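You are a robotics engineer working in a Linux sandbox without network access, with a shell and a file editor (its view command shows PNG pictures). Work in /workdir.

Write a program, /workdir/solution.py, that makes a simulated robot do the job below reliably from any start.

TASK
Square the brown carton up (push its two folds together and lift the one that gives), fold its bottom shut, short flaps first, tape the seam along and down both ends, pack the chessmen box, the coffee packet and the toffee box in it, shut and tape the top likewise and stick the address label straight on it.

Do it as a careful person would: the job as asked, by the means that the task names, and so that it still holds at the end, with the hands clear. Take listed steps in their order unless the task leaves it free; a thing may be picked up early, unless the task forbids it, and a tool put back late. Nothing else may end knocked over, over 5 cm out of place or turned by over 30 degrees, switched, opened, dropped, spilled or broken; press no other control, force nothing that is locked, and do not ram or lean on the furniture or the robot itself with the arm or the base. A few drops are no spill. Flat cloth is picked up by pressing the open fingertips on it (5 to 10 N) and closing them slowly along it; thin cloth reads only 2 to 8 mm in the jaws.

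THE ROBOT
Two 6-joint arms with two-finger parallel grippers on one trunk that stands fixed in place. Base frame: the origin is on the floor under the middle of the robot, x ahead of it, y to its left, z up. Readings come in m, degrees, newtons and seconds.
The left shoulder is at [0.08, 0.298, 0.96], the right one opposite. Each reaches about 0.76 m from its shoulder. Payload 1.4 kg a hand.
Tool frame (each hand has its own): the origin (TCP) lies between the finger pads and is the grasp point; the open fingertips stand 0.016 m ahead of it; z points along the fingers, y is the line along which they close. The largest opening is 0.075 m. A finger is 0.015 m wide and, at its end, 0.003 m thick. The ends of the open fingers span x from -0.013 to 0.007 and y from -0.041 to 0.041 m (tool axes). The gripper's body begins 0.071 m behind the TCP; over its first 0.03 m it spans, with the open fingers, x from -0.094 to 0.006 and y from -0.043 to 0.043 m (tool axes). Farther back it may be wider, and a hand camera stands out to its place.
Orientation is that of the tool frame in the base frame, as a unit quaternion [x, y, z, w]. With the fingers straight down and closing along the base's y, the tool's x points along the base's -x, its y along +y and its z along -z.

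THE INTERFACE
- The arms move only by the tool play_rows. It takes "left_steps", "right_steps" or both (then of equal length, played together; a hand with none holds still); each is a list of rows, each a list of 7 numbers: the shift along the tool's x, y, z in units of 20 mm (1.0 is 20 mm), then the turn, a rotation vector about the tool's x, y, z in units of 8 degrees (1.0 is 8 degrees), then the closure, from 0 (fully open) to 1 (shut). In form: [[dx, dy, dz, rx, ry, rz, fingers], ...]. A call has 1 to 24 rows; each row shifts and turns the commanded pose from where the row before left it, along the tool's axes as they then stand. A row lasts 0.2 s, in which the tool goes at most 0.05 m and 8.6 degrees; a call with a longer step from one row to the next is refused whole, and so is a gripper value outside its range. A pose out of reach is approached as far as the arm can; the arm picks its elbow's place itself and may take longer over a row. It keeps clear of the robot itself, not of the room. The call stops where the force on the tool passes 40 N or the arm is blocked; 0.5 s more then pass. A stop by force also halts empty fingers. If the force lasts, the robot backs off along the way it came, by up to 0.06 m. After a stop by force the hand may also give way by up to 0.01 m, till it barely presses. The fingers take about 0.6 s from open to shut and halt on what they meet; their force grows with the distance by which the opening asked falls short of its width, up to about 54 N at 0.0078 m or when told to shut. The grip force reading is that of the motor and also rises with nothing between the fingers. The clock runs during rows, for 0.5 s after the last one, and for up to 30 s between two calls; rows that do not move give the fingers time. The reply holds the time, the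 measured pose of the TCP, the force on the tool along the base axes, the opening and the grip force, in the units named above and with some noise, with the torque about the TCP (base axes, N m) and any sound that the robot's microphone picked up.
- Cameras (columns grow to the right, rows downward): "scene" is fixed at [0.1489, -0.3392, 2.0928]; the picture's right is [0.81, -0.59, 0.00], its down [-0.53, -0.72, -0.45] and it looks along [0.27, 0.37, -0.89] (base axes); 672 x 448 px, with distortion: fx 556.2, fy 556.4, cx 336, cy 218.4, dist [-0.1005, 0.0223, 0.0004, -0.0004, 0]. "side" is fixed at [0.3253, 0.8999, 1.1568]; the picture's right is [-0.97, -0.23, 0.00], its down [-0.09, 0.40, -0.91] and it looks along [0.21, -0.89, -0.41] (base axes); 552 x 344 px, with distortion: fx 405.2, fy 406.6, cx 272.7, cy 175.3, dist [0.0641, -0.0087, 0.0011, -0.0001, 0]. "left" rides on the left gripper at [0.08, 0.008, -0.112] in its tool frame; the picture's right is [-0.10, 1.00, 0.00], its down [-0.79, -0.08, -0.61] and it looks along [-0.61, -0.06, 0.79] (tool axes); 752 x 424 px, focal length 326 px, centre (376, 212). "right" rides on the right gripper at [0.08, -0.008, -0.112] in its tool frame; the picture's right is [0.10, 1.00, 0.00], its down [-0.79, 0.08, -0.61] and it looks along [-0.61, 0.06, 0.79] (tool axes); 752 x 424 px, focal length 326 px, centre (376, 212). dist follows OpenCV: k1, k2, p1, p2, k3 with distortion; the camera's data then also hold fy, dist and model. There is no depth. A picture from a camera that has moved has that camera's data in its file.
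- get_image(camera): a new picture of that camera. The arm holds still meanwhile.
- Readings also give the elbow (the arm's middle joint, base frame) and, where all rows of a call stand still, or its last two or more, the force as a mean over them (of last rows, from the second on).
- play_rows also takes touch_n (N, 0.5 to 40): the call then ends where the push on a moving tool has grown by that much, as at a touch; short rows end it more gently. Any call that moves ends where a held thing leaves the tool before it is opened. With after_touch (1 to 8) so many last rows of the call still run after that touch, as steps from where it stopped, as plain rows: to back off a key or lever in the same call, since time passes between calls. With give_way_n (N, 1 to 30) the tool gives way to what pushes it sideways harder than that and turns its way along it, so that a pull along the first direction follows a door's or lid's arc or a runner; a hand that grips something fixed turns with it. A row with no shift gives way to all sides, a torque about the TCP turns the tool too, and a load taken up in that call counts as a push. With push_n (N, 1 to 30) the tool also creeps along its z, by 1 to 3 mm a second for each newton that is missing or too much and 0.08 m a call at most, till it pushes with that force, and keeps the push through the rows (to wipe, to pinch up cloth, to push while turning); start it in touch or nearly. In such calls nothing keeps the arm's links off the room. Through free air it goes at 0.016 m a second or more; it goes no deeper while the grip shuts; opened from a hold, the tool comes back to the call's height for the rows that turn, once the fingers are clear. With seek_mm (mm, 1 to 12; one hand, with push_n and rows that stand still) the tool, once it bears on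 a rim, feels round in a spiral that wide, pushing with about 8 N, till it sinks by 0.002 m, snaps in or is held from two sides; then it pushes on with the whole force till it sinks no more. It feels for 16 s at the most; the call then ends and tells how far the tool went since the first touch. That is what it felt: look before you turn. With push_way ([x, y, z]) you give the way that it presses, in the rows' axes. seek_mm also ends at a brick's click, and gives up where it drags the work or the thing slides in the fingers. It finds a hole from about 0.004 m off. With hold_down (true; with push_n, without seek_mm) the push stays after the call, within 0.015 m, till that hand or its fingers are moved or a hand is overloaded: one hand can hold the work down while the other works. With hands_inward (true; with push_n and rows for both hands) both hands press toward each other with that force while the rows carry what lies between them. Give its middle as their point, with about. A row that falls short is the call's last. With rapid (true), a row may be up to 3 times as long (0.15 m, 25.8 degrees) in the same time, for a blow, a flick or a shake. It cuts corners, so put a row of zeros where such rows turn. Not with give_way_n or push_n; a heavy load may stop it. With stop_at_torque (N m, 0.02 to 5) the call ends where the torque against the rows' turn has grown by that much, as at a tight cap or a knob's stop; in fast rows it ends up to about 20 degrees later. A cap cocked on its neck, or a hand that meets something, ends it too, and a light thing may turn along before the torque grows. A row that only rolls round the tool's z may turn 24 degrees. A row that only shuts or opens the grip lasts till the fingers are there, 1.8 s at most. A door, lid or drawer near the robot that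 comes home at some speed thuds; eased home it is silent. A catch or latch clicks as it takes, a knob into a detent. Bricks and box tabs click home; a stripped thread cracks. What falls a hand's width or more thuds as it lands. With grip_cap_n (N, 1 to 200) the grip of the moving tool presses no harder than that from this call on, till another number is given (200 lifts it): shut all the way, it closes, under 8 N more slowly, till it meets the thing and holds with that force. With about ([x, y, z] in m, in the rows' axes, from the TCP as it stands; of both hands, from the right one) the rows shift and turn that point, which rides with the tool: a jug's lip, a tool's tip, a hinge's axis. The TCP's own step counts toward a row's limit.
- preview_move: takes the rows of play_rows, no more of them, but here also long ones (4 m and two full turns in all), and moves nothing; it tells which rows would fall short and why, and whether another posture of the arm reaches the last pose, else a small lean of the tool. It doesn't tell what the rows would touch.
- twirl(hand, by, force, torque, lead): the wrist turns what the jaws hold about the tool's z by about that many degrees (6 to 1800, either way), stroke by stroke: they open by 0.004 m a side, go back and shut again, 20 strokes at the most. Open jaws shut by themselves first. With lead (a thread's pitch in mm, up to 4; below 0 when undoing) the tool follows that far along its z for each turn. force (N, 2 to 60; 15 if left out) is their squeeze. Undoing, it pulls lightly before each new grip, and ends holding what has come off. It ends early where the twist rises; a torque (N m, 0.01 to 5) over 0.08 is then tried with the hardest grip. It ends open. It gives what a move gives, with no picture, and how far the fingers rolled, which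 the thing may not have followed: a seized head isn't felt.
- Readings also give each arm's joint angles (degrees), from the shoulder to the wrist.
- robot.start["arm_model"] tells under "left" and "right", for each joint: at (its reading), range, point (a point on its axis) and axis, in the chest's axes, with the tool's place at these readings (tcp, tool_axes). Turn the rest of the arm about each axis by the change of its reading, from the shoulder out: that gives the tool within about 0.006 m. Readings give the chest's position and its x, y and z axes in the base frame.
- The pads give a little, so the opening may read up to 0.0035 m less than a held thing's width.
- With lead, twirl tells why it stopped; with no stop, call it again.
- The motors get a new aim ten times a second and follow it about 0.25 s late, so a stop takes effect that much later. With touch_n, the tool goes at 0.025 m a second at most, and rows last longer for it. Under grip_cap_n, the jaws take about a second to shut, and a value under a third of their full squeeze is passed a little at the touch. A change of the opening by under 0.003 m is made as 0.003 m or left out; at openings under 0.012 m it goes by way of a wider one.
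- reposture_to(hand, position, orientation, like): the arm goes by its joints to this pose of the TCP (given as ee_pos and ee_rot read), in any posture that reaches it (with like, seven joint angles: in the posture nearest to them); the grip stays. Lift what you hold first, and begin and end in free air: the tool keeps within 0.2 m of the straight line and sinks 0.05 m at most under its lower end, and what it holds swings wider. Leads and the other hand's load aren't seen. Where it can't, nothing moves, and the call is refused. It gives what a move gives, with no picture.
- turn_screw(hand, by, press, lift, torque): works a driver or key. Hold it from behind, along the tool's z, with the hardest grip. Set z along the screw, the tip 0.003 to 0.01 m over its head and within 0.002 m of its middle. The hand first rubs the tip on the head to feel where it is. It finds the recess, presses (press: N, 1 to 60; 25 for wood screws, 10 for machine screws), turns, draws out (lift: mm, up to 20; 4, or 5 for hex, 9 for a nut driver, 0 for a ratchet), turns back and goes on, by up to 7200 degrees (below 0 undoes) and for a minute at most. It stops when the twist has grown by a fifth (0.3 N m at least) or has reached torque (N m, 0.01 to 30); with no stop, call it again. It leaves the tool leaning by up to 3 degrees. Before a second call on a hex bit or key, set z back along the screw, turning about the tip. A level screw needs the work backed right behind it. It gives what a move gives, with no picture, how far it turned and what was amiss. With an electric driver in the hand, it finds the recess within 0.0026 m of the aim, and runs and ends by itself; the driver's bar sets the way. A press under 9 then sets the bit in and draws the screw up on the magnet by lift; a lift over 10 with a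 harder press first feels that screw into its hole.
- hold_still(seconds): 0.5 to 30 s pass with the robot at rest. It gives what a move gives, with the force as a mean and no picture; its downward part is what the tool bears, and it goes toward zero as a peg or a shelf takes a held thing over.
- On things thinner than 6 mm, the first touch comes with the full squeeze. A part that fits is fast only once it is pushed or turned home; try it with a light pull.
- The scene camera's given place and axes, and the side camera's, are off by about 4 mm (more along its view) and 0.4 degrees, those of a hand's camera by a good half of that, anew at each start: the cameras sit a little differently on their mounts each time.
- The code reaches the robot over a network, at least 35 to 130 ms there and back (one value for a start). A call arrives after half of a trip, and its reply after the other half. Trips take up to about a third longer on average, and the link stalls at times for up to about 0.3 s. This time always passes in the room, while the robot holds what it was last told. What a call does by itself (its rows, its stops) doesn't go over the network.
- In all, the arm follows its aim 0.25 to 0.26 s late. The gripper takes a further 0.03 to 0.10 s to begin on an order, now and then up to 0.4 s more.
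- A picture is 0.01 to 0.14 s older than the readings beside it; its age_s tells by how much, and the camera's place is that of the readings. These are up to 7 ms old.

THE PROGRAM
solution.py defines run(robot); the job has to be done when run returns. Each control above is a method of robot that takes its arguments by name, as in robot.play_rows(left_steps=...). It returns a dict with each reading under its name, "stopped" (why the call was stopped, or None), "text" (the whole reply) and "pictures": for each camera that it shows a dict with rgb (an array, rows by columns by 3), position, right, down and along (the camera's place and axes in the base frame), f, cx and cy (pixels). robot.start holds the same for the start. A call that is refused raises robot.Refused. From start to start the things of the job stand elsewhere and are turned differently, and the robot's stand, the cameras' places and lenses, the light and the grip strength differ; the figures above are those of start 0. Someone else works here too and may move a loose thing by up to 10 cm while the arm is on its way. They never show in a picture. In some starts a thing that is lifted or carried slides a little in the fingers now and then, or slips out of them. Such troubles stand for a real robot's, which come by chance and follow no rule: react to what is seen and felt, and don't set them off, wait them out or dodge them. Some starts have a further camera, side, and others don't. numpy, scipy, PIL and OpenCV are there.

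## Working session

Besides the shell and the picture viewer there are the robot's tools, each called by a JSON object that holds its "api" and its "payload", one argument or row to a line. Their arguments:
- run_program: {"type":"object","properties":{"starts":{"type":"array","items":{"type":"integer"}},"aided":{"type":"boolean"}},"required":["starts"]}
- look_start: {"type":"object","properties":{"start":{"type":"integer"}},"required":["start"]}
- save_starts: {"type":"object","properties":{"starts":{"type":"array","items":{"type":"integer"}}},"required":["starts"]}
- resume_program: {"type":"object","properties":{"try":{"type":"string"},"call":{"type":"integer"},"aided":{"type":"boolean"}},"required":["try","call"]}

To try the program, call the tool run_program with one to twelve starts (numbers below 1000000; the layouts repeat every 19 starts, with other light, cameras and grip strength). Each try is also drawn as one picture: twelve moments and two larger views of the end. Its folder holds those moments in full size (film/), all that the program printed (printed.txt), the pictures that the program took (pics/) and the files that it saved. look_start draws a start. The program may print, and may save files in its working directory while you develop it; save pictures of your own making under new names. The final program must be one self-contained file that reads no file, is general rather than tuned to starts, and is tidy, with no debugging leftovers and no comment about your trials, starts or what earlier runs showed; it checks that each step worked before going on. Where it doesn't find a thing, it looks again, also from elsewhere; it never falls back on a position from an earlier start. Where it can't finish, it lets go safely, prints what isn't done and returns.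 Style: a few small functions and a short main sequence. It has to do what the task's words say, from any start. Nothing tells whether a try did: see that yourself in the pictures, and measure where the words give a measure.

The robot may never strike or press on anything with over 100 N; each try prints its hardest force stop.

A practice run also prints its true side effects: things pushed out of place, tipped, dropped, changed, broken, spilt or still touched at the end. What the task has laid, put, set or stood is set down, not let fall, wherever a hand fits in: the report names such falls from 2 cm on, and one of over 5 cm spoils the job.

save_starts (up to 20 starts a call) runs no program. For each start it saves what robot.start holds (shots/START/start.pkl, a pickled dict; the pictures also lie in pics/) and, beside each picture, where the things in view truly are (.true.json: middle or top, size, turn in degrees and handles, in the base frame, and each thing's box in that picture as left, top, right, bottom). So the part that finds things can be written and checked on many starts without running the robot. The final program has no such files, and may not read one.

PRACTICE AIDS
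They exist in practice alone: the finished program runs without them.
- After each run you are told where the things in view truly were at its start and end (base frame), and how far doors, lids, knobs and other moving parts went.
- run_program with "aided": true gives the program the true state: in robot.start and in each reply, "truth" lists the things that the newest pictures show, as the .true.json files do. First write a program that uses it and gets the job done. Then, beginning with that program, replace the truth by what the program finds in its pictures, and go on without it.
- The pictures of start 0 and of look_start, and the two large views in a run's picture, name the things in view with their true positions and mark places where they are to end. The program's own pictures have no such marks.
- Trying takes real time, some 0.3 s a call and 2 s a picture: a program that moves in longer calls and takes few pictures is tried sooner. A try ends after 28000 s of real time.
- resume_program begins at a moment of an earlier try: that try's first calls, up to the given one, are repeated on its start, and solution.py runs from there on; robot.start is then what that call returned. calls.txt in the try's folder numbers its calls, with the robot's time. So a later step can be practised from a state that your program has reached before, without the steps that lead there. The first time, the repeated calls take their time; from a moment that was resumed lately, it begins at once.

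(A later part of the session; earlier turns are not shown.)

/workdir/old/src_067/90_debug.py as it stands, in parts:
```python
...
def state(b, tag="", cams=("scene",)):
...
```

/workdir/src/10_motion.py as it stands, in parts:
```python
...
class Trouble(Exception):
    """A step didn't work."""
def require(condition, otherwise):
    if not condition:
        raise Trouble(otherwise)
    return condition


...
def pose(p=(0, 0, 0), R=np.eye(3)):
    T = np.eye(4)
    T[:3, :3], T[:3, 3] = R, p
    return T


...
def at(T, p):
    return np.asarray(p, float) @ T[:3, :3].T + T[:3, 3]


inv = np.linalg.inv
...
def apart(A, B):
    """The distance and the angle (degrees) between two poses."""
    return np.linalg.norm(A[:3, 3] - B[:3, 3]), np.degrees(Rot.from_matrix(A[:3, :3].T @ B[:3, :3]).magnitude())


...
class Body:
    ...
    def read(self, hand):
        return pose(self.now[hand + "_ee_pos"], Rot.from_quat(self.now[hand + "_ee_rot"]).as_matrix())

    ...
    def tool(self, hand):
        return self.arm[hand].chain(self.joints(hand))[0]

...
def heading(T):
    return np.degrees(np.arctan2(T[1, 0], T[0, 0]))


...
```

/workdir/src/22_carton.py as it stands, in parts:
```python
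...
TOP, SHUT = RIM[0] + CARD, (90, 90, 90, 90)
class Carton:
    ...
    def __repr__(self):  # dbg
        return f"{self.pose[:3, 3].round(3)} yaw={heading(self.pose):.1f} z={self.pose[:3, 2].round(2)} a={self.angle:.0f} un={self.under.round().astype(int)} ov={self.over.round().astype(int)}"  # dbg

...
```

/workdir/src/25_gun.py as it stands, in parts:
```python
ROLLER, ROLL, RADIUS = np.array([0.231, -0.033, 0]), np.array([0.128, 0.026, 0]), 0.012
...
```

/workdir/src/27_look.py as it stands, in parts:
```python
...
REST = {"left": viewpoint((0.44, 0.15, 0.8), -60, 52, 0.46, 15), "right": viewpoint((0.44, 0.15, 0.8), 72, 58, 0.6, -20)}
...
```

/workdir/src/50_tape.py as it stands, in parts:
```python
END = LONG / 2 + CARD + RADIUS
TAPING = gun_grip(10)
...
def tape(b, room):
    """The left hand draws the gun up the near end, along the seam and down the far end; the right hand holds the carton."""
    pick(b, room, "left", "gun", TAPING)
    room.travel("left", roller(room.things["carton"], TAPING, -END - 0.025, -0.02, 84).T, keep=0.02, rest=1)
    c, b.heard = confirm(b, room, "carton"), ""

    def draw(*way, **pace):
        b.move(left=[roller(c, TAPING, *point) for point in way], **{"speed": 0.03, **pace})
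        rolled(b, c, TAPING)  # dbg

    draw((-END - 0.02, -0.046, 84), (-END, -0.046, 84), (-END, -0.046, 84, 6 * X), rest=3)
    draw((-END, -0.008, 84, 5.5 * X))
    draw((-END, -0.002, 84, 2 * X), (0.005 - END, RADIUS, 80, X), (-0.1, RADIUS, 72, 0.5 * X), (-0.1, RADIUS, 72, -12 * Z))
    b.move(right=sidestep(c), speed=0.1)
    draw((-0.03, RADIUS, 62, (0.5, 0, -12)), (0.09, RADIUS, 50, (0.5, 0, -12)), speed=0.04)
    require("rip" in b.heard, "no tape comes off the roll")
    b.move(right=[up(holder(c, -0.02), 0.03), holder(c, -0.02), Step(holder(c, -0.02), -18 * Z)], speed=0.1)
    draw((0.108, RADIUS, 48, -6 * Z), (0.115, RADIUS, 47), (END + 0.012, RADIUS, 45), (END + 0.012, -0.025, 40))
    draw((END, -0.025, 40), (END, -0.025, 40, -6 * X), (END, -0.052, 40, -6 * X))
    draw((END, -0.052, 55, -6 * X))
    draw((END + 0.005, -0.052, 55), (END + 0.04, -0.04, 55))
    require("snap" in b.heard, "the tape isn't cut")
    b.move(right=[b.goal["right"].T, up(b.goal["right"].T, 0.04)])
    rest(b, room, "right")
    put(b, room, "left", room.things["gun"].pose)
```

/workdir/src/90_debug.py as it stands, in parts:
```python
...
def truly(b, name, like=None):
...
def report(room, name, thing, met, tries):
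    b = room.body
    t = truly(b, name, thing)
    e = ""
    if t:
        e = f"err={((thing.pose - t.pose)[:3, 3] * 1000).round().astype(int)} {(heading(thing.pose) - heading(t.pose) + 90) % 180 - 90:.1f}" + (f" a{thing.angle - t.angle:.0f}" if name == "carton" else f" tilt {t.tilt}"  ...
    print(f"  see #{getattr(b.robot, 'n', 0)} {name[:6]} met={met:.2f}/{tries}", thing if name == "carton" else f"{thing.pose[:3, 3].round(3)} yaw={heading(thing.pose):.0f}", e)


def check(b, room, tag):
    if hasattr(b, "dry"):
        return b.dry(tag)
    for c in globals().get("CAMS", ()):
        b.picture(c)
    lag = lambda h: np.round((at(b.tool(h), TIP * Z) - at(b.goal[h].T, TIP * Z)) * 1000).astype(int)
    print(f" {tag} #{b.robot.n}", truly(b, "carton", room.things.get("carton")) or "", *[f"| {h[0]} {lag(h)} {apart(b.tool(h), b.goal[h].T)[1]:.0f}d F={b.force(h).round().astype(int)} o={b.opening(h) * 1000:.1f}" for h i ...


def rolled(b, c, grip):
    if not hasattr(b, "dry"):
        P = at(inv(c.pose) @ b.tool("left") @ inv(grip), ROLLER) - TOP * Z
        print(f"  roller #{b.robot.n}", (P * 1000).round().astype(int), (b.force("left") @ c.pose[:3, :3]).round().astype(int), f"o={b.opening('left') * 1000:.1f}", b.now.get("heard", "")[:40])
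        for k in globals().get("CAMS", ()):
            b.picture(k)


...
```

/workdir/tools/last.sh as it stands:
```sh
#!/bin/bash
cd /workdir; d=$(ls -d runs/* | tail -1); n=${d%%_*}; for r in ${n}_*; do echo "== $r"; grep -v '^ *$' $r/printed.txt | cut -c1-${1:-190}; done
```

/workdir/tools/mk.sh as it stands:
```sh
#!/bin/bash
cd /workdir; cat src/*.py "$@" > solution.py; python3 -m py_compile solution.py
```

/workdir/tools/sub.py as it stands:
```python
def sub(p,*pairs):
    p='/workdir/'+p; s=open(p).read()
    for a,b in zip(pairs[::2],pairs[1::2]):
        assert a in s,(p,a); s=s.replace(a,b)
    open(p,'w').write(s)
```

```bash
cd /workdir && tools/last.sh
```

```text
== runs/069_start16
== 0 find the things #0 t=0 cpu=0
calibrated 0.84 [-0.8  0.1  0.3 -0.3 -3.5 -1.7] [-0.9  0.1  0.4  0.7 -3.3 -1.5] [3. 6. 2.] [ 3. -9.  0.]
  see #46 gun met=0.50/3 [0.417 0.405 0.768] yaw=11 err=[ 1 -2 -1] 1.4
  see #46 label met=0.78/2 [ 0.353 -0.256  0.818] yaw=0 err=[-2 -1  3] 0.5
  see #46 chessm met=0.68/2 [ 0.525 -0.236  0.762] yaw=-87 err=[-3 -2  1] 2.6
  see #46 coffee met=0.70/2 [ 0.651 -0.317  0.76 ] yaw=-19 err=[-4  0  0] -0.5
  see #46 toffee met=0.39/3 [0.601 0.01  0.758] yaw=63 err=[0 1 1] -1.1
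== 1 plan the work #46 t=104 cpu=9
place work [0.4  0.11] 48 (1.0, 0.09)
place lying [0.44 0.09] 115 (1.0, 0.11)
place packing [0.38 0.24] 48 (0.83, 0.0)
flat [0.4226 0.1137] 0 0.08 True (1.0, 0.0)
== 2 make room #46 t=104 cpu=10
  see #51 gun met=0.53/3 [0.416 0.407 0.768] yaw=10 err=[ 0  1 -1] -0.1
 gripped #53 [0.425 0.115 0.746] yaw=-90.0 z=[-1.  0. -0.] a=2 un=[0 0 0 0] ov=[0 0 0 0] | l [-2  0  0] 0d F=[0 0 0] o=22.0 
 put #56 [0.425 0.115 0.746] yaw=-90.1 z=[-1.  0. -0.] a=2 un=[0 0 0 0] ov=[0 0 0 0] | l [-2  0  2] 1d F=[-3 -3 -2] o=22.0 
  see #62 gun met=0.56/3 [0.409 0.57  0.769] yaw=-42 err=[2 4 0] -2.9
  see #67 toffee met=0.92/1 [0.603 0.007 0.757] yaw=65 err=[ 2 -2  0] 0.7
 gripped #69 [0.425 0.115 0.746] yaw=-90.0 z=[-1.  0. -0.] a=2 un=[0 0 0 0] ov=[0 0 0 0] | l [ 0  0 -1] 0d F=[ 0  1 -1] o=51.8 | r [-1  0 -1] 1d F=[ 0  0 -1] o=49.0 
 put #72 [0.425 0.115 0.746] yaw=-90.0 z=[-1.  0. -0.] a=2 un=[0 0 0 0] ov=[0 0 0 0] | l [ 0  0 -1] 0d F=[ 0  0 -1] o=51.8 | r [4 2 5] 1d F=[-12  -6   0] o=49.0 
  see #78 toffee met=0.69/1 [ 0.64  -0.158  0.756] yaw=-29 err=[-4 -6 -1] 1.8
== 3 square the carton #79 t=153 cpu=16
  see #85 carton met=0.90/1 [0.423 0.113 0.746] yaw=-90.0 z=[-1.  0.  0.] a=2 un=[0 0 0 0] ov=[0 0 0 0] err=[-2 -1 -1] 0.1 a-0
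  see #85 gun met=0.63/3 [0.406 0.563 0.769] yaw=-38 err=[-1 -3  0] 0.6
  see #85 label met=0.99/1 [ 0.354 -0.255  0.817] yaw=0 err=[-1  0  2] 0.3
  see #85 chessm met=0.64/3 [ 0.525 -0.236  0.762] yaw=-88 err=[-3 -2  1] 1.6
  see #85 coffee met=0.87/1 [ 0.651 -0.317  0.76 ] yaw=-19 err=[-4  0  0] -0.3
  see #85 toffee met=0.57/3 [ 0.644 -0.152  0.756] yaw=-31 err=[ 0  0 -1] 0.3
  see #91 carton met=0.91/1 [0.423 0.113 0.747] yaw=-89.9 z=[-1. -0.  0.] a=3 un=[0 0 1 0] ov=[0 0 0 0] err=[-2 -2  1] 0.1 a1
 pushed #92 [0.425 0.123 0.746] yaw=-89.9 z=[-1. -0.  0.] a=2 un=[0 0 0 0] ov=[0 0 0 0] | l [-1  2  2] 1d F=[ 3 16  9] o=0.0 | r [2 9 5] 2d F=[ 0 -7  1] o=74.9 
 (7, 17) #93 [0.427 0.123 0.752] yaw=-89.3 z=[-1.   -0.01 -0.  ] a=6 un=[0 0 0 0] ov=[0 0 0 0] | l [-1 -1  3] 0d F=[ 3 22  4] o=0.0 | r [ 5 12  6] 4d F=[ 10 -12  -2] o=74.9 
 (50, 4) #94 [0.423 0.112 0.795] yaw=-90.5 z=[-1.    0.01  0.  ] a=10 un=[0 0 0 0] ov=[0 0 0 0] | l [ 3 13 -6] 4d F=[ 1 11 -2] o=0.0 | r [ -2 -15  -8] 4d F=[  1 -10  -2] o=74.9 
 (100, 4) #95 [0.42  0.115 0.822] yaw=-90.6 z=[-1.    0.01 -0.  ] a=113 un=[0 0 0 4] ov=[0 0 0 0] | l [ 2 -2  1] 1d F=[ 7  5 -4] o=0.0 | r [-3  3  3] 1d F=[-7 -7  0] o=74.9 
 on top #97 [0.42  0.113 0.815] yaw=-90.7 z=[-1.    0.01  0.  ] a=110 un=[0 0 0 4] ov=[0 0 0 0] | l [ 0  0 -1] 1d F=[-2  2  0] o=0.0 | r [5 0 2] 2d F=[ 1  3 14] o=74.5 
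 over #100 [0.425 0.135 0.797] yaw=-86.9 z=[-1.   -0.05 -0.  ] a=135 un=[0 0 0 1] ov=[0 0 0 0] | r [ 0  1 -2] 1d F=[ 0  0 11] o=74.9 
  see #107 carton met=0.84/1 [0.426 0.082 0.818] yaw=-87.0 z=[-1.   -0.05  0.  ] a=93 un=[0 0 0 0] ov=[0 0 0 0] err=[-2 -3 -1] -0.2 a0
== 4 stand it up #107 t=213 cpu=18
  see #113 carton met=0.87/1 [0.426 0.083 0.818] yaw=-87.1 z=[-1.   -0.05  0.  ] a=93 un=[0 0 0 0] ov=[0 0 0 0] err=[-2 -2 -1] -0.2 a0
  see #113 gun met=0.67/1 [0.408 0.567 0.769] yaw=-40 err=[1 1 0] -1.3
  see #113 label met=1.00/1 [ 0.354 -0.255  0.817] yaw=1 err=[-1  0  2] 0.6
  see #113 chessm met=0.97/1 [ 0.523 -0.235  0.762] yaw=-90 err=[-5 -1  1] 0.1
  see #113 coffee met=1.00/1 [ 0.651 -0.317  0.76 ] yaw=-19 err=[-4  0  0] -0.1
  see #113 toffee met=0.86/1 [ 0.64  -0.153  0.756] yaw=-32 err=[-4 -1 -1] -0.6
  see #118 carton met=0.77/1 [0.426 0.082 0.817] yaw=-87.2 z=[-1.   -0.05  0.  ] a=93 un=[0 0 0 0] ov=[0 0 0 1] err=[-1 -3 -2] -0.4 a1
 stood #124 [0.399 0.112 0.867] yaw=47.5 z=[-0. -0.  1.] a=91 un=[0 1 1 0] ov=[1 0 0 0] | r [-1 -2  0] 1d F=[-1 -1  5] o=2.5 
  see #130 carton met=0.70/1 [0.399 0.111 0.867] yaw=46.5 z=[ 0. -0.  1.] a=90 un=[0 1 0 0] ov=[0 1 0 0] err=[ 0 -2  0] -1.0 a-0
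== 5 shut and tape the bottom #130 t=239 cpu=19
  see #136 carton met=0.74/1 [0.4   0.11  0.866] yaw=48.4 z=[ 0. -0.  1.] a=89 un=[0 1 0 0] ov=[0 1 0 0] err=[ 0 -3  0] 0.9 a-1
  see #136 gun met=0.73/1 [0.408 0.567 0.769] yaw=-40 
  see #136 label met=1.00/1 [ 0.354 -0.255  0.817] yaw=1 err=[-1  0  2] 0.6
  see #136 chessm met=1.00/1 [ 0.523 -0.235  0.762] yaw=-90 err=[-5 -1  1] 0.4
  see #136 coffee met=1.00/1 [ 0.651 -0.317  0.76 ] yaw=-19 err=[-4  0  0] -0.0
  see #136 toffee met=0.79/1 [ 0.64  -0.153  0.756] yaw=-31 err=[-4 -1 -1] -0.0
  see #141 carton met=0.76/1 [0.399 0.111 0.867] yaw=46.9 z=[ 0.01 -0.01  1.  ] a=90 un=[1 1 0 0] ov=[0 1 0 0] err=[ 0 -2  0] -0.6 a-0
 held #143 [0.4   0.114 0.866] yaw=46.9 z=[ 0. -0.  1.] a=91 un=[0 1 1 0] ov=[0 0 0 0] | r [ 0  0 -1] 0d F=[0 0 0] o=2.5 
 flap 1 #152 [0.401 0.122 0.867] yaw=47.5 z=[ 0.01 -0.01  1.  ] a=85 un=[0 1 2 0] ov=[-11 147   0   0] | l [ 12 -10   7] 4d F=[ 1 -6  7] o=0.0 | r [-2  2  0] 1d F=[-2  1  1] o=2.5 
 flap 3 #156 [0.407 0.117 0.866] yaw=44.9 z=[-0. -0.  1.] a=87 un=[0 1 1 0] ov=[  0  91   0 101] | l [ 1 -6  2] 1d F=[ 0 -2  5] o=0.0 | r [ 2 -1  0] 1d F=[2 2 1] o=2.9 
 astride #160 [0.408 0.122 0.866] yaw=46.3 z=[0. 0. 1.] a=91 un=[0 1 1 0] ov=[ 0 89  0 94] | l [-1  0 -1] 0d F=[-1  1  0] o=0.0 | r [2 0 4] 1d F=[-4 -4 11] o=27.7 
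 flap 2 #161 [0.413 0.119 0.866] yaw=46.5 z=[-0.  0.  1.] a=91 un=[5 1 1 0] ov=[ 3 90 90 96] | l [ 1 -1 -1] 0d F=[0 0 9] o=0.0 | r [5 1 4] 1d F=[-1 -4  9] o=27.7 
 again #164 [0.413 0.12  0.866] yaw=46.6 z=[-0.  0.  1.] a=91 un=[4 1 1 0] ov=[ 3 94 91 98] | l [-3  0 -7] 1d F=[-2 -1 16] o=0.0 | r [4 0 2] 1d F=[-2 -2  8] o=27.7 
 shut #173 [0.408 0.124 0.865] yaw=46.1 z=[-0.  0.  1.] a=91 un=[0 1 6 0] ov=[90 90 90 90] | l [ 0 -1 -1] 1d F=[3 0 1] o=0.0 | r [ -1   0 -10] 1d F=[ 1  0 22] o=74.9 
  see #179 gun met=0.74/1 [0.409 0.571 0.769] yaw=-41 err=[2 6 0] -1.7
 gripped #181 [0.408 0.124 0.865] yaw=46.1 z=[-0.  0.  1.] a=91 un=[0 1 6 0] ov=[90 90 90 90] | l [-2 -1 -1] 1d F=[2 2 0] o=22.0 | r [ -1   0 -10] 1d F=[ 0 -1 21] o=74.9 
  see #188 carton met=0.79/1 [0.406 0.123 0.866] yaw=46.8 z=[ 0.01 -0.01  1.  ] a=90 un=[0 1 0 0] ov=[94 90 91 90] err=[-1 -1  1] 0.6 a-1
  roller #189 [-116    4  -49] [-4  1 -3] o=22.0 
  roller #190 [-116    4  -12] [ -2   0 -10] o=22.0 rip
  roller #191 [-120   63  -38] [-1 -2  0] o=22.0 rip, snap
  roller #194 [109   7 -19] [-1 -1  0] o=22.0 
  roller #196 [122   4 -16] [ 6 -3 -1] o=22.0 
  roller #197 [ 82  16 -35] [ 0  0 -2] o=22.0 
  roller #198 [ 70  17 -43] [ 3 -2 -4] o=22.0 
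  roller #199 [165  -1 -41] [-4  1 -4] o=22.0 
 put #204 [0.638 0.33  0.865] yaw=52.6 z=[ 0. -0.  1.] a=91 un=[ 0  1 -1  0] ov=[90 90 90 90] | l [ 1 -1  3] 1d F=[0 0 0] o=22.0 
== 6 lay the carton on its side #206 t=410 cpu=22
  see #213 carton met=0.05/3 [0.554 0.277 0.867] yaw=5.6 z=[-0.   -0.01  1.  ] a=90 un=[0 1 0 0] ov=[93 90 82 90] err=[-84 -53   1] -47.2 a-1
  see #217 carton met=0.06/3 [0.547 0.238 0.866] yaw=35.9 z=[ 0.   -0.01  1.  ] a=90 un=[0 1 0 0] ov=[94 90 91 90] err=[-91 -93   1] -16.9 a-1
  see #232 carton met=0.60/3 [0.636 0.329 0.866] yaw=53.4 z=[ 0.01 -0.    1.  ] a=90 un=[0 1 1 0] ov=[91 90 87 90] err=[-1 -1  1] 0.6 a-1
  see #232 gun met=0.70/1 [0.408 0.566 0.769] yaw=-40 err=[-1 -1  0] 0.2
  see #232 label met=0.94/1 [ 0.354 -0.254  0.817] yaw=-1 err=[-1  1  2] -0.7
  see #232 chessm met=0.65/3 [ 0.524 -0.234  0.762] yaw=-89 err=[-4  0  1] 0.8
  see #232 coffee met=0.81/1 [ 0.652 -0.317  0.76 ] yaw=-19 err=[-3  0  0] -0.4
  see #232 toffee met=0.56/3 [ 0.643 -0.152  0.756] yaw=-32 err=[-1  0 -1] -0.7
  see #238 carton met=0.61/3 [0.633 0.328 0.866] yaw=51.5 z=[ 0.01 -0.01  1.  ] a=90 un=[1 1 1 0] ov=[91 90 84 90] err=[-4 -2  1] -1.1 a-1
Traceback (most recent call last):
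  File "solution.py", line 1726, in run
    work(b, room, state["k"] if state else 0, globals().get("LAST", 99))
  File "solution.py", line 1607, in work
    step(b, room)
  File "solution.py", line 1147, in lay
    b.pair([at_ends(carton.pose, away=0.02), at_ends(carton.pose), at_ends(carton.pose, 10)], speed=0.04)
  File "solution.py", line 210, in pair
    self.move(**dict(zip(HANDS, map(list, zip(*steps)))), **pace)
  File "solution.py", line 206, in move
    self.play({h: t + t[-1:] * rest for h, t in tracks.items()})
  File "solution.py", line 180, in play
    orders = {h: self.arm[h].order(s.T, s.wrench + Step(s.T, self.load[h][0] * Z, self.load[h][1]).wrench) for h, s in zip(tracks, steps)}
  File "solution.py", line 123, in order
    raise Trouble("a pose is out of reach")
<run_path>.Trouble: a pose is out of reach
```

```bash
cd /workdir && wc -l solution.py; cat tools/lg.py; python3 - <<'E'
import pickle,numpy as np
L=pickle.load(open('/workdir/runs/069_start16/log.pkl','rb'))
for r in L[187:194]:
    print(r['n'],r['name'],r.get('time'),r.get('left_ee_pos'),r.get('left_ft_force'),r.get('left_joint angles'),r.get('right_ft_force'),[k for k in r if k not in L[0]], r.get('stopped'))
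    print('    ',[(t['name'][13:],t['centre'],t.get('now')) for t in r.get('truth',[]) if 'bottom' in t['name'] or 'gun' in t['name']])
E
ls runs/069_start16/film
```

```text
1730 solution.py
exec(open('/workdir/tools/env.py').read())
d=sorted(glob.glob(f'/workdir/runs/{sys.argv[1]}*'))[0]
b=begin(Fake(16))
for r in pickle.load(open(d+'/log.pkl','rb')):
    if r['name']=='get_image' or not int(sys.argv[2])<=r['n']<=int(sys.argv[3]): continue
    b.now=r; b.robot.n=r['n']
    print(r['n'],r['time'],*[f"{at(b.tool(h),(0,0,TIP))} {b.force(h)}" for h in HANDS]); cstate(b)
188 get_image None None None None None ['taken'] None
     [('back bottom flap', [0.437, 0.099, 0.917], 90.3), ('left bottom flap', [0.459, 0.177, 0.913], 90.3), ('front bottom flap', [0.379, 0.15, 0.917], 90.3), ('', [0.269, -0.03, 1.031], None), ('right bottom flap', [0.356, 0.072, 0.913], 90.0)]
189 play_rows 360.9 [0.3173, 0.0193, 1.052] [-3.3, -2.6, -2.5] [51.6, -24.8, 0.0, 141.8, -15.5, 101.6, 8.1] [-1.2, -0.4, 20.6] ['left_mean force', 'right_mean force', "left joints allow a turn about the tool's z of"] None
     [('back bottom flap', [0.437, 0.099, 0.917], 90.3), ('left bottom flap', [0.46, 0.177, 0.913], 90.3), ('front bottom flap', [0.379, 0.15, 0.917], 90.3), ('', [0.294, 0.004, 1.005], None), ('right bottom flap', [0.357, 0.072, 0.913], 90.0)]
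190 play_rows 362.9 [0.3179, 0.0193, 1.0891] [-2.0, -1.4, -9.5] [51.6, -26.0, 0.0, 133.8, -6.3, 101.7, 8.1] [-0.1, -1.1, 20.2] ["left joints allow a turn about the tool's z of", 'heard'] None
     [('back bottom flap', [0.437, 0.099, 0.917], 90.3), ('left bottom flap', [0.46, 0.177, 0.913], 90.3), ('front bottom flap', [0.379, 0.15, 0.917], 90.3), ('', [0.295, 0.003, 1.041], None), ('right bottom flap', [0.357, 0.072, 0.913], 90.0)]
191 play_rows 367.3 [0.3367, 0.0679, 1.0547] [0.7, -1.5, 0.1] [32.3, -24.8, 0.0, 131.2, 7.6, 77.8, 17.6] [-1.0, -0.3, 20.8] ["left joints allow a turn about the tool's z of", 'heard'] None
     [('back bottom flap', [0.437, 0.099, 0.917], 90.3), ('left bottom flap', [0.46, 0.177, 0.913], 90.3), ('front bottom flap', [0.379, 0.15, 0.917], 90.3), ('', [0.299, 0.052, 1.02], None), ('right bottom flap', [0.357, 0.072, 0.913], 90.0)]
192 play_rows 370.9 [0.3412, 0.0726, 1.0533] [-1.2, -0.5, -2.3] [32.3, -24.7, 0.0, 131.2, 7.6, 79.4, 15.7] [5.1, 0.6, -0.3] [] None
     [('', [0.306, 0.058, 1.017], None), ('back bottom flap', [0.447, 0.107, 0.917], 89.9), ('right bottom flap', [0.366, 0.082, 0.913], 89.7), ('front bottom flap', [0.391, 0.16, 0.917], 89.9), ('left bottom flap', [0.472, 0.184, 0.913], 89.7)]
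193 play_rows 376.3 [0.4888, 0.2015, 1.0625] [-4.2, -1.3, -5.2] [-4.1, 0.8, 0.0, 115.7, -4.5, 44.1, 18.5] [2.5, 0.7, 0.7] ["left joints allow a turn about the tool's z of"] None
     [('', [0.452, 0.179, 1.038], None), ('right bottom flap', [0.491, 0.176, 0.913], 89.7), ('front bottom flap', [0.517, 0.254, 0.917], 89.9), ('back bottom flap', [0.572, 0.2, 0.917], 89.9), ('left bottom flap', [0.598, 0.277, 0.913], 89.7)]
194 play_rows 378.9 [0.5419, 0.2521, 1.062] [-0.3, -1.5, 0.0] [-11.5, 14.0, 0.0, 102.5, -4.5, 36.2, 20.2] [1.8, 1.1, 0.4] ["left joints allow a turn about the tool's z of"] None
     [('', [0.504, 0.228, 1.041], None), ('right bottom flap', [0.533, 0.221, 0.913], 89.7), ('front bottom flap', [0.557, 0.299, 0.917], 89.9), ('back bottom flap', [0.614, 0.246, 0.917], 89.9), ('left bottom flap', [0.638, 0.324, 0.913], 89.7)]
00_0s.png
01_31s.png
02_54s.png
03_96s.png
04_135s.png
05_157s.png
06_213s.png
07_239s.png
08_318s.png
09_418s.png
10_442s.png
11_458s.png
```

```bash
cd /workdir && cat > tools/res.sh <<'E'
#!/bin/bash
# res.sh TRYDIR K [LAST] [extra files]: solution that resumes at step K
cd /workdir; python3 - "$1" "$2" "${3:-99}" <<'P'
import sys,pickle
raw=open(f'runs/{sys.argv[1]}/state{sys.argv[2]}.pkl','rb').read(); print('call',pickle.loads(raw)['n'])
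open('/tmp/state.py','w').write(f'\nSTATE={raw!r}\nLAST={sys.argv[3]}\n')
P
tools/mk.sh /tmp/state.py "${@:4}"
E
chmod +x tools/res.sh; python3 - <<'E'
import sys; sys.path.insert(0,'/workdir/tools')
from sub import sub
sub('src/50_tape.py','''        rolled(b, c, TAPING)  # dbg
''','''        rolled(b, c, TAPING)  # dbg
        return at(inv(c.pose) @ b.tool("left") @ inv(TAPING), ROLLER) - TOP * Z

    def draw_until(x, slope, force=0):
        """Lead the roller along the top against the tape's pull until it is really there."""
        lead = 0
        for _ in range(6):
            lag = x - draw((x + lead, RADIUS, slope, (0.5, 0, -force)))[0]
            if lag < 0.005:
                return x + lead
            lead += lag
        raise Trouble("the tape gun is stuck")
''','''    draw((-END, -0.002, 84, 2 * X), (0.005 - END, RADIUS, 80, X), (-0.1, RADIUS, 72, 0.5 * X), (-0.1, RADIUS, 72, -12 * Z))
''','''    draw((-END, -0.002, 84, 2 * X), (0.005 - END, RADIUS + 0.003, 80, X))
    require(draw((draw_until(-0.097, 75), RADIUS, 75, -12 * Z))[2] > -0.01, "the roller is off the carton")
''','''    draw((-0.03, RADIUS, 62, (0.5, 0, -12)), (0.09, RADIUS, 50, (0.5, 0, -12)), speed=0.04)
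''','''    draw((-0.02, RADIUS, 62, (0.5, 0, -12)), (0.09, RADIUS, 50, (0.5, 0, -12)), speed=0.04)
''')
sub('src/90_debug.py','''    print(f"  see #''','''    if met < 0.45 or name == "carton" or tries == 0 or (t and (np.linalg.norm((thing.pose - t.pose)[:3, 3]) > 0.008 or abs((heading(thing.pose) - heading(t.pose) + 90) % 180 - 90) > 4)):
      print(f"  see #''','apart(b.goal[h].T, REST[h])[0] > 0.02]','apart(b.goal[h].T, REST[h])[0] > 0.02 and (h in room.held or not room.held)]',
'''truly(b, "carton", room.things.get("carton")) or ""''','''tag not in ("gripped", "put") and truly(b, "carton", room.things.get("carton")) or ""''')
sub('src/22_carton.py',''' z={self.pose[:3, 2].round(2)} a=''',''' z={self.pose[2, 2]:.2f} a=''')
E
tools/res.sh 069_start16 5
```

```text
call 130
```

{"api": "resume_program", "payload": {
  "try": "069_start16",
  "call": 130,
  "aided": true
}}

```text
start 16: the program ran to its end; ended at 460 s after 115 calls; force stops 0; side effects: parcel front top is still touched; picture: runs/070_start16/film.png
truly, at the start (base frame, m): brown carton middle [0.425, 0.19, 0.742], turned -90.0 degrees; chessmen box middle [0.528, -0.234, 0.761], turned 90.0 degrees; brown carton inside top [0.38, 0.19, 0.818], turned -90.0 degrees; coffee packet middle [0.655, -0.317, 0.76], turned -19.0 degrees; toffee box middle [0.601, 0.009, 0.757], turned 64.0 degrees; address label middle [0.355, -0.255, 0.815], turned -90.0 degrees; brown carton front bottom flap middle [0.336, 0.19, 0.742], turned to 0.0 degrees (shut 90.0, open 0.0); brown carton back bottom flap middle [0.336, 0.04, 0.751], turned to 0.0 degrees (shut 90.0, open 0.0); brown carton left bottom flap middle [0.34, 0.225, 0.748], turned to 0.0 degrees (shut 90.0, open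 0.0); brown carton right bottom flap middle [0.34, 0.005, 0.744], turned to -0.0 degrees (shut 90.0, open 0.0); brown carton back wall middle [0.425, 0.04, 0.751], turned to 178.0 degrees (shut 90.0, open 0.0); brown carton left wall middle [0.425, 0.225, 0.748], turned to 2.0 degrees (shut 90.0, open 0.0); brown carton right wall middle [0.425, 0.005, 0.744], turned to 2.0 degrees (shut 90.0, open 0.0); brown carton front top flap middle [0.514, 0.19, 0.742], turned to 0.0 degrees (shut 90.0, open 0.0); brown carton back top flap middle [0.514, 0.04, 0.751], turned to 0.0 degrees (shut 90.0, open 0.0); brown carton left top flap middle [0.51, 0.225, 0.748], turned to 0.0 degrees (shut 90.0, open 0.0)
truly, at the end (base frame, m): brown carton middle [0.445, 0.095, 0.896], turned -64.0 degrees; chessmen box middle [0.528, -0.234, 0.761], turned 90.0 degrees; brown carton inside top [0.485, 0.115, 0.819], turned -64.0 degrees; coffee packet middle [0.655, -0.317, 0.76], turned -19.0 degrees; toffee box middle [0.644, -0.152, 0.757], turned -31.0 degrees; address label middle [0.355, -0.255, 0.815], turned -90.0 degrees; brown carton front top flap middle [0.366, 0.056, 0.897], turned to -1.7 degrees (shut 90.0, open 0.0); brown carton right top flap middle [0.417, -0.042, 0.819], turned to 0.0 degrees (shut 90.0, open 0.0); brown carton right wall middle [0.494, -0.005, 0.819], turned to 90.3 degrees (shut 90.0, open 0.0); brown carton back top flap middle [0.365, 0.057, 0.743], turned to 1.1 degrees (shut 90.0, open 0.0); brown carton front bottom flap middle [0.491, 0.117, 0.857], turned to 90.3 degrees (shut 90.0, open 0.0); brown carton left top flap middle [0.32, 0.158, 0.819], turned to 1.2 degrees (shut 90.0, open 0.0); brown carton back wall middle [0.445, 0.096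, 0.742], turned to 89.7 degrees (shut 90.0, open 0.0); brown carton back bottom flap middle [0.49, 0.118, 0.78], turned to 90.3 degrees (shut 90.0, open 0.0); brown carton left wall middle [0.396, 0.196, 0.819], turned to 90.3 degrees (shut 90.0, open 0.0); brown carton left bottom flap middle [0.455, 0.182, 0.818], turned to 90.0 degrees (shut 90.0, open 0.0)
truly, parts that move: brown carton front bottom flap turns from 90 (shut) to 0 (open) degrees: 0 at the start, 0 to 90.7 on the way, 90.3 at the end; brown carton back bottom flap turns from 90 (shut) to 0 (open) degrees: 0 at the start, -11.1 to 90.3 on the way, 90.3 at the end; brown carton left bottom flap turns from 90 (shut) to 0 (open) degrees: 0 at the start, 0 to 147.7 on the way, 90 at the end; brown carton right bottom flap turns from 90 (shut) to 0 (open) degrees: -0 at the start, -0 to 100.4 on the way, 90 at the end; brown carton back wall turns from 90 (shut) to 0 (open) degrees: 178 at the start, 45 to 178 on the way, 89.7 at the end; brown carton left wall turns from 90 (shut) to 0 (open) degrees: 2 at the start, 2 to 135 on the way, 90.3 at the end; brown carton right wall turns from 90 (shut) to 0 (open) degrees: 2 at the start, 2 to 135 on the way, 90.3 at the end; brown carton front top flap turns from 90 (shut) to 0 (open) degrees: 0 at the start, -1.7 to 9.4 on the way, -1.7 at the end
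```

```bash
cd /workdir && cat > tools/last.sh <<'E'
#!/bin/bash
# last.sh [width] [run prefix]
cd /workdir; d=$(ls -d runs/* | tail -1); n=${d%%_*}_; [ -n "$2" ] && n=runs/$2; for r in ${n}*; do echo "== $r"; grep -v '^ *$' $r/printed.txt | sed 's/ \+/ /g; s/\[ /[/g; s/\([[ -=]\)0\./\1./g' | cut -c1-${1:-170}; done
E
tools/last.sh | tail -n +12
```

```text
 gripped #181 | l [-1 -1 1] 1d F=[0 0 3] o=22.0 | r [-1 0 -10] 1d F=[-1 0 20] o=74.9 
 see #188 carton met=.80/1 [.406 .122 .866] yaw=47.3 z=1.00 a=90 un=[0 1 1 0] ov=[91 90 90 91] err=[-2 -2 1] 1.0 a-0
 roller #189 [-116 4 -48] [-5 -1 -5] o=22.0 
 roller #190 [-116 5 -14] [-4 -1 -7] o=22.0 rip
 roller #191 [-113 2 13] [-2 1 -6] o=22.0 
 roller #192 [-105 -1 14] [-3 1 -2] o=22.0 
 roller #193 [-104 0 15] [-4 3 -4] o=22.0 
 roller #194 [-86 -5 19] [-2 1 1] o=22.0 rip
 roller #195 [-84 -1 9] [1 0 12] o=22.0 
 roller #198 [76 5 10] [-5 1 5] o=22.0 rip, rip
 roller #200 [139 -1 -28] [-8 4 -4] o=22.0 rip
 roller #201 [131 -2 -55] [5 0 2] o=22.0 snap, rip
 roller #202 [132 -4 -53] [12 -1 0] o=22.0 snap
 roller #203 [167 -1 -42] [-6 2 -5] o=22.0 
 put #208 | l [-2 -2 1] 0d F=[-4 -3 0] o=22.0 
== 6 lay the carton on its side #210 t=415 cpu=5
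 see #217 carton met=.79/1 [.409 .12 .865] yaw=46.9 z=1.00 a=90 un=[1 1 2 0] ov=[94 90 93 90] err=[-1 -3 0] .7 a-0
 see #223 carton met=.89/1 [.41 .122 .865] yaw=45.9 z=1.00 a=90 un=[1 2 2 0] ov=[88 90 93 90] err=[-1 0 0] -.3 a-0
 squeezed #224 [.412 .125 .866] yaw=45.3 z=1.00 a=90 un=[0 1 1 0] ov=[90 90 90 90] | l [1 -1 -2] 1d F=[7 8 1] o=.0 | r [1 -1 -1] 0d F=[-8 -9 3] o=.0 
 turned #226 [.442 .095 .841] yaw=-65.0 z=-.03 a=90 un=[90 90 90 90] ov=[1 0 1 1] | l [2 0 -3] 1d F=[-9 9 -2] o=.0 | r [-1 3 0] 0d F=[8 -8 -1] o=.0 
 see #232 carton met=.86/1 [.441 .092 .819] yaw=-64.7 z=.00 a=90 un=[91 90 90 90] ov=[1 1 2 2] err=[-2 -1 1] -.5 a0
== 7 stand it on its bottom #232 t=448 cpu=7
 see #238 carton met=.77/1 [.441 .091 .819] yaw=-64.7 z=.00 a=90 un=[91 90 90 90] ov=[1 1 2 2] err=[-2 -3 0] -.6 a0
 see #243 carton met=.92/1 [.441 .092 .82 ] yaw=-64.6 z=.01 a=90 un=[91 90 90 90] ov=[1 1 2 2] err=[-2 -2 1] -.4 a0
Traceback (most recent call last):
 File "solution.py", line 1739, in run
 work(b, room, state["k"] if state else 0, globals().get("LAST", 99))
 File "solution.py", line 1619, in work
 step(b, room)
 File "solution.py", line 1123, in stand
 b.grip("right", .8, 2)
 File "solution.py", line 226, in grip
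 self.play({hand: [self.goal[hand]] * rows}, **options)
 File "solution.py", line 194, in play
 raise Trouble(why)
<run_path>.Trouble: stopped in row 2 (right hand): the held thing left the tool; the commanded pose is now the measured one
```

```bash
cd /workdir; ls; wc -l src/*
```

```text
__pycache__
exp
old
pics
runs
shots
solution.py
src
start0
tools
v
  255 src/10_motion.py
  199 src/15_room.py
  175 src/20_vision.py
   69 src/22_carton.py
   28 src/25_gun.py
  158 src/27_look.py
   95 src/30_hand.py
   90 src/35_square.py
   85 src/40_handle.py
  112 src/45_fold.py
   75 src/50_tape.py
   94 src/55_goods.py
   91 src/60_label.py
   53 src/70_places.py
   46 src/80_main.py
  118 src/90_debug.py
 1743 total
```

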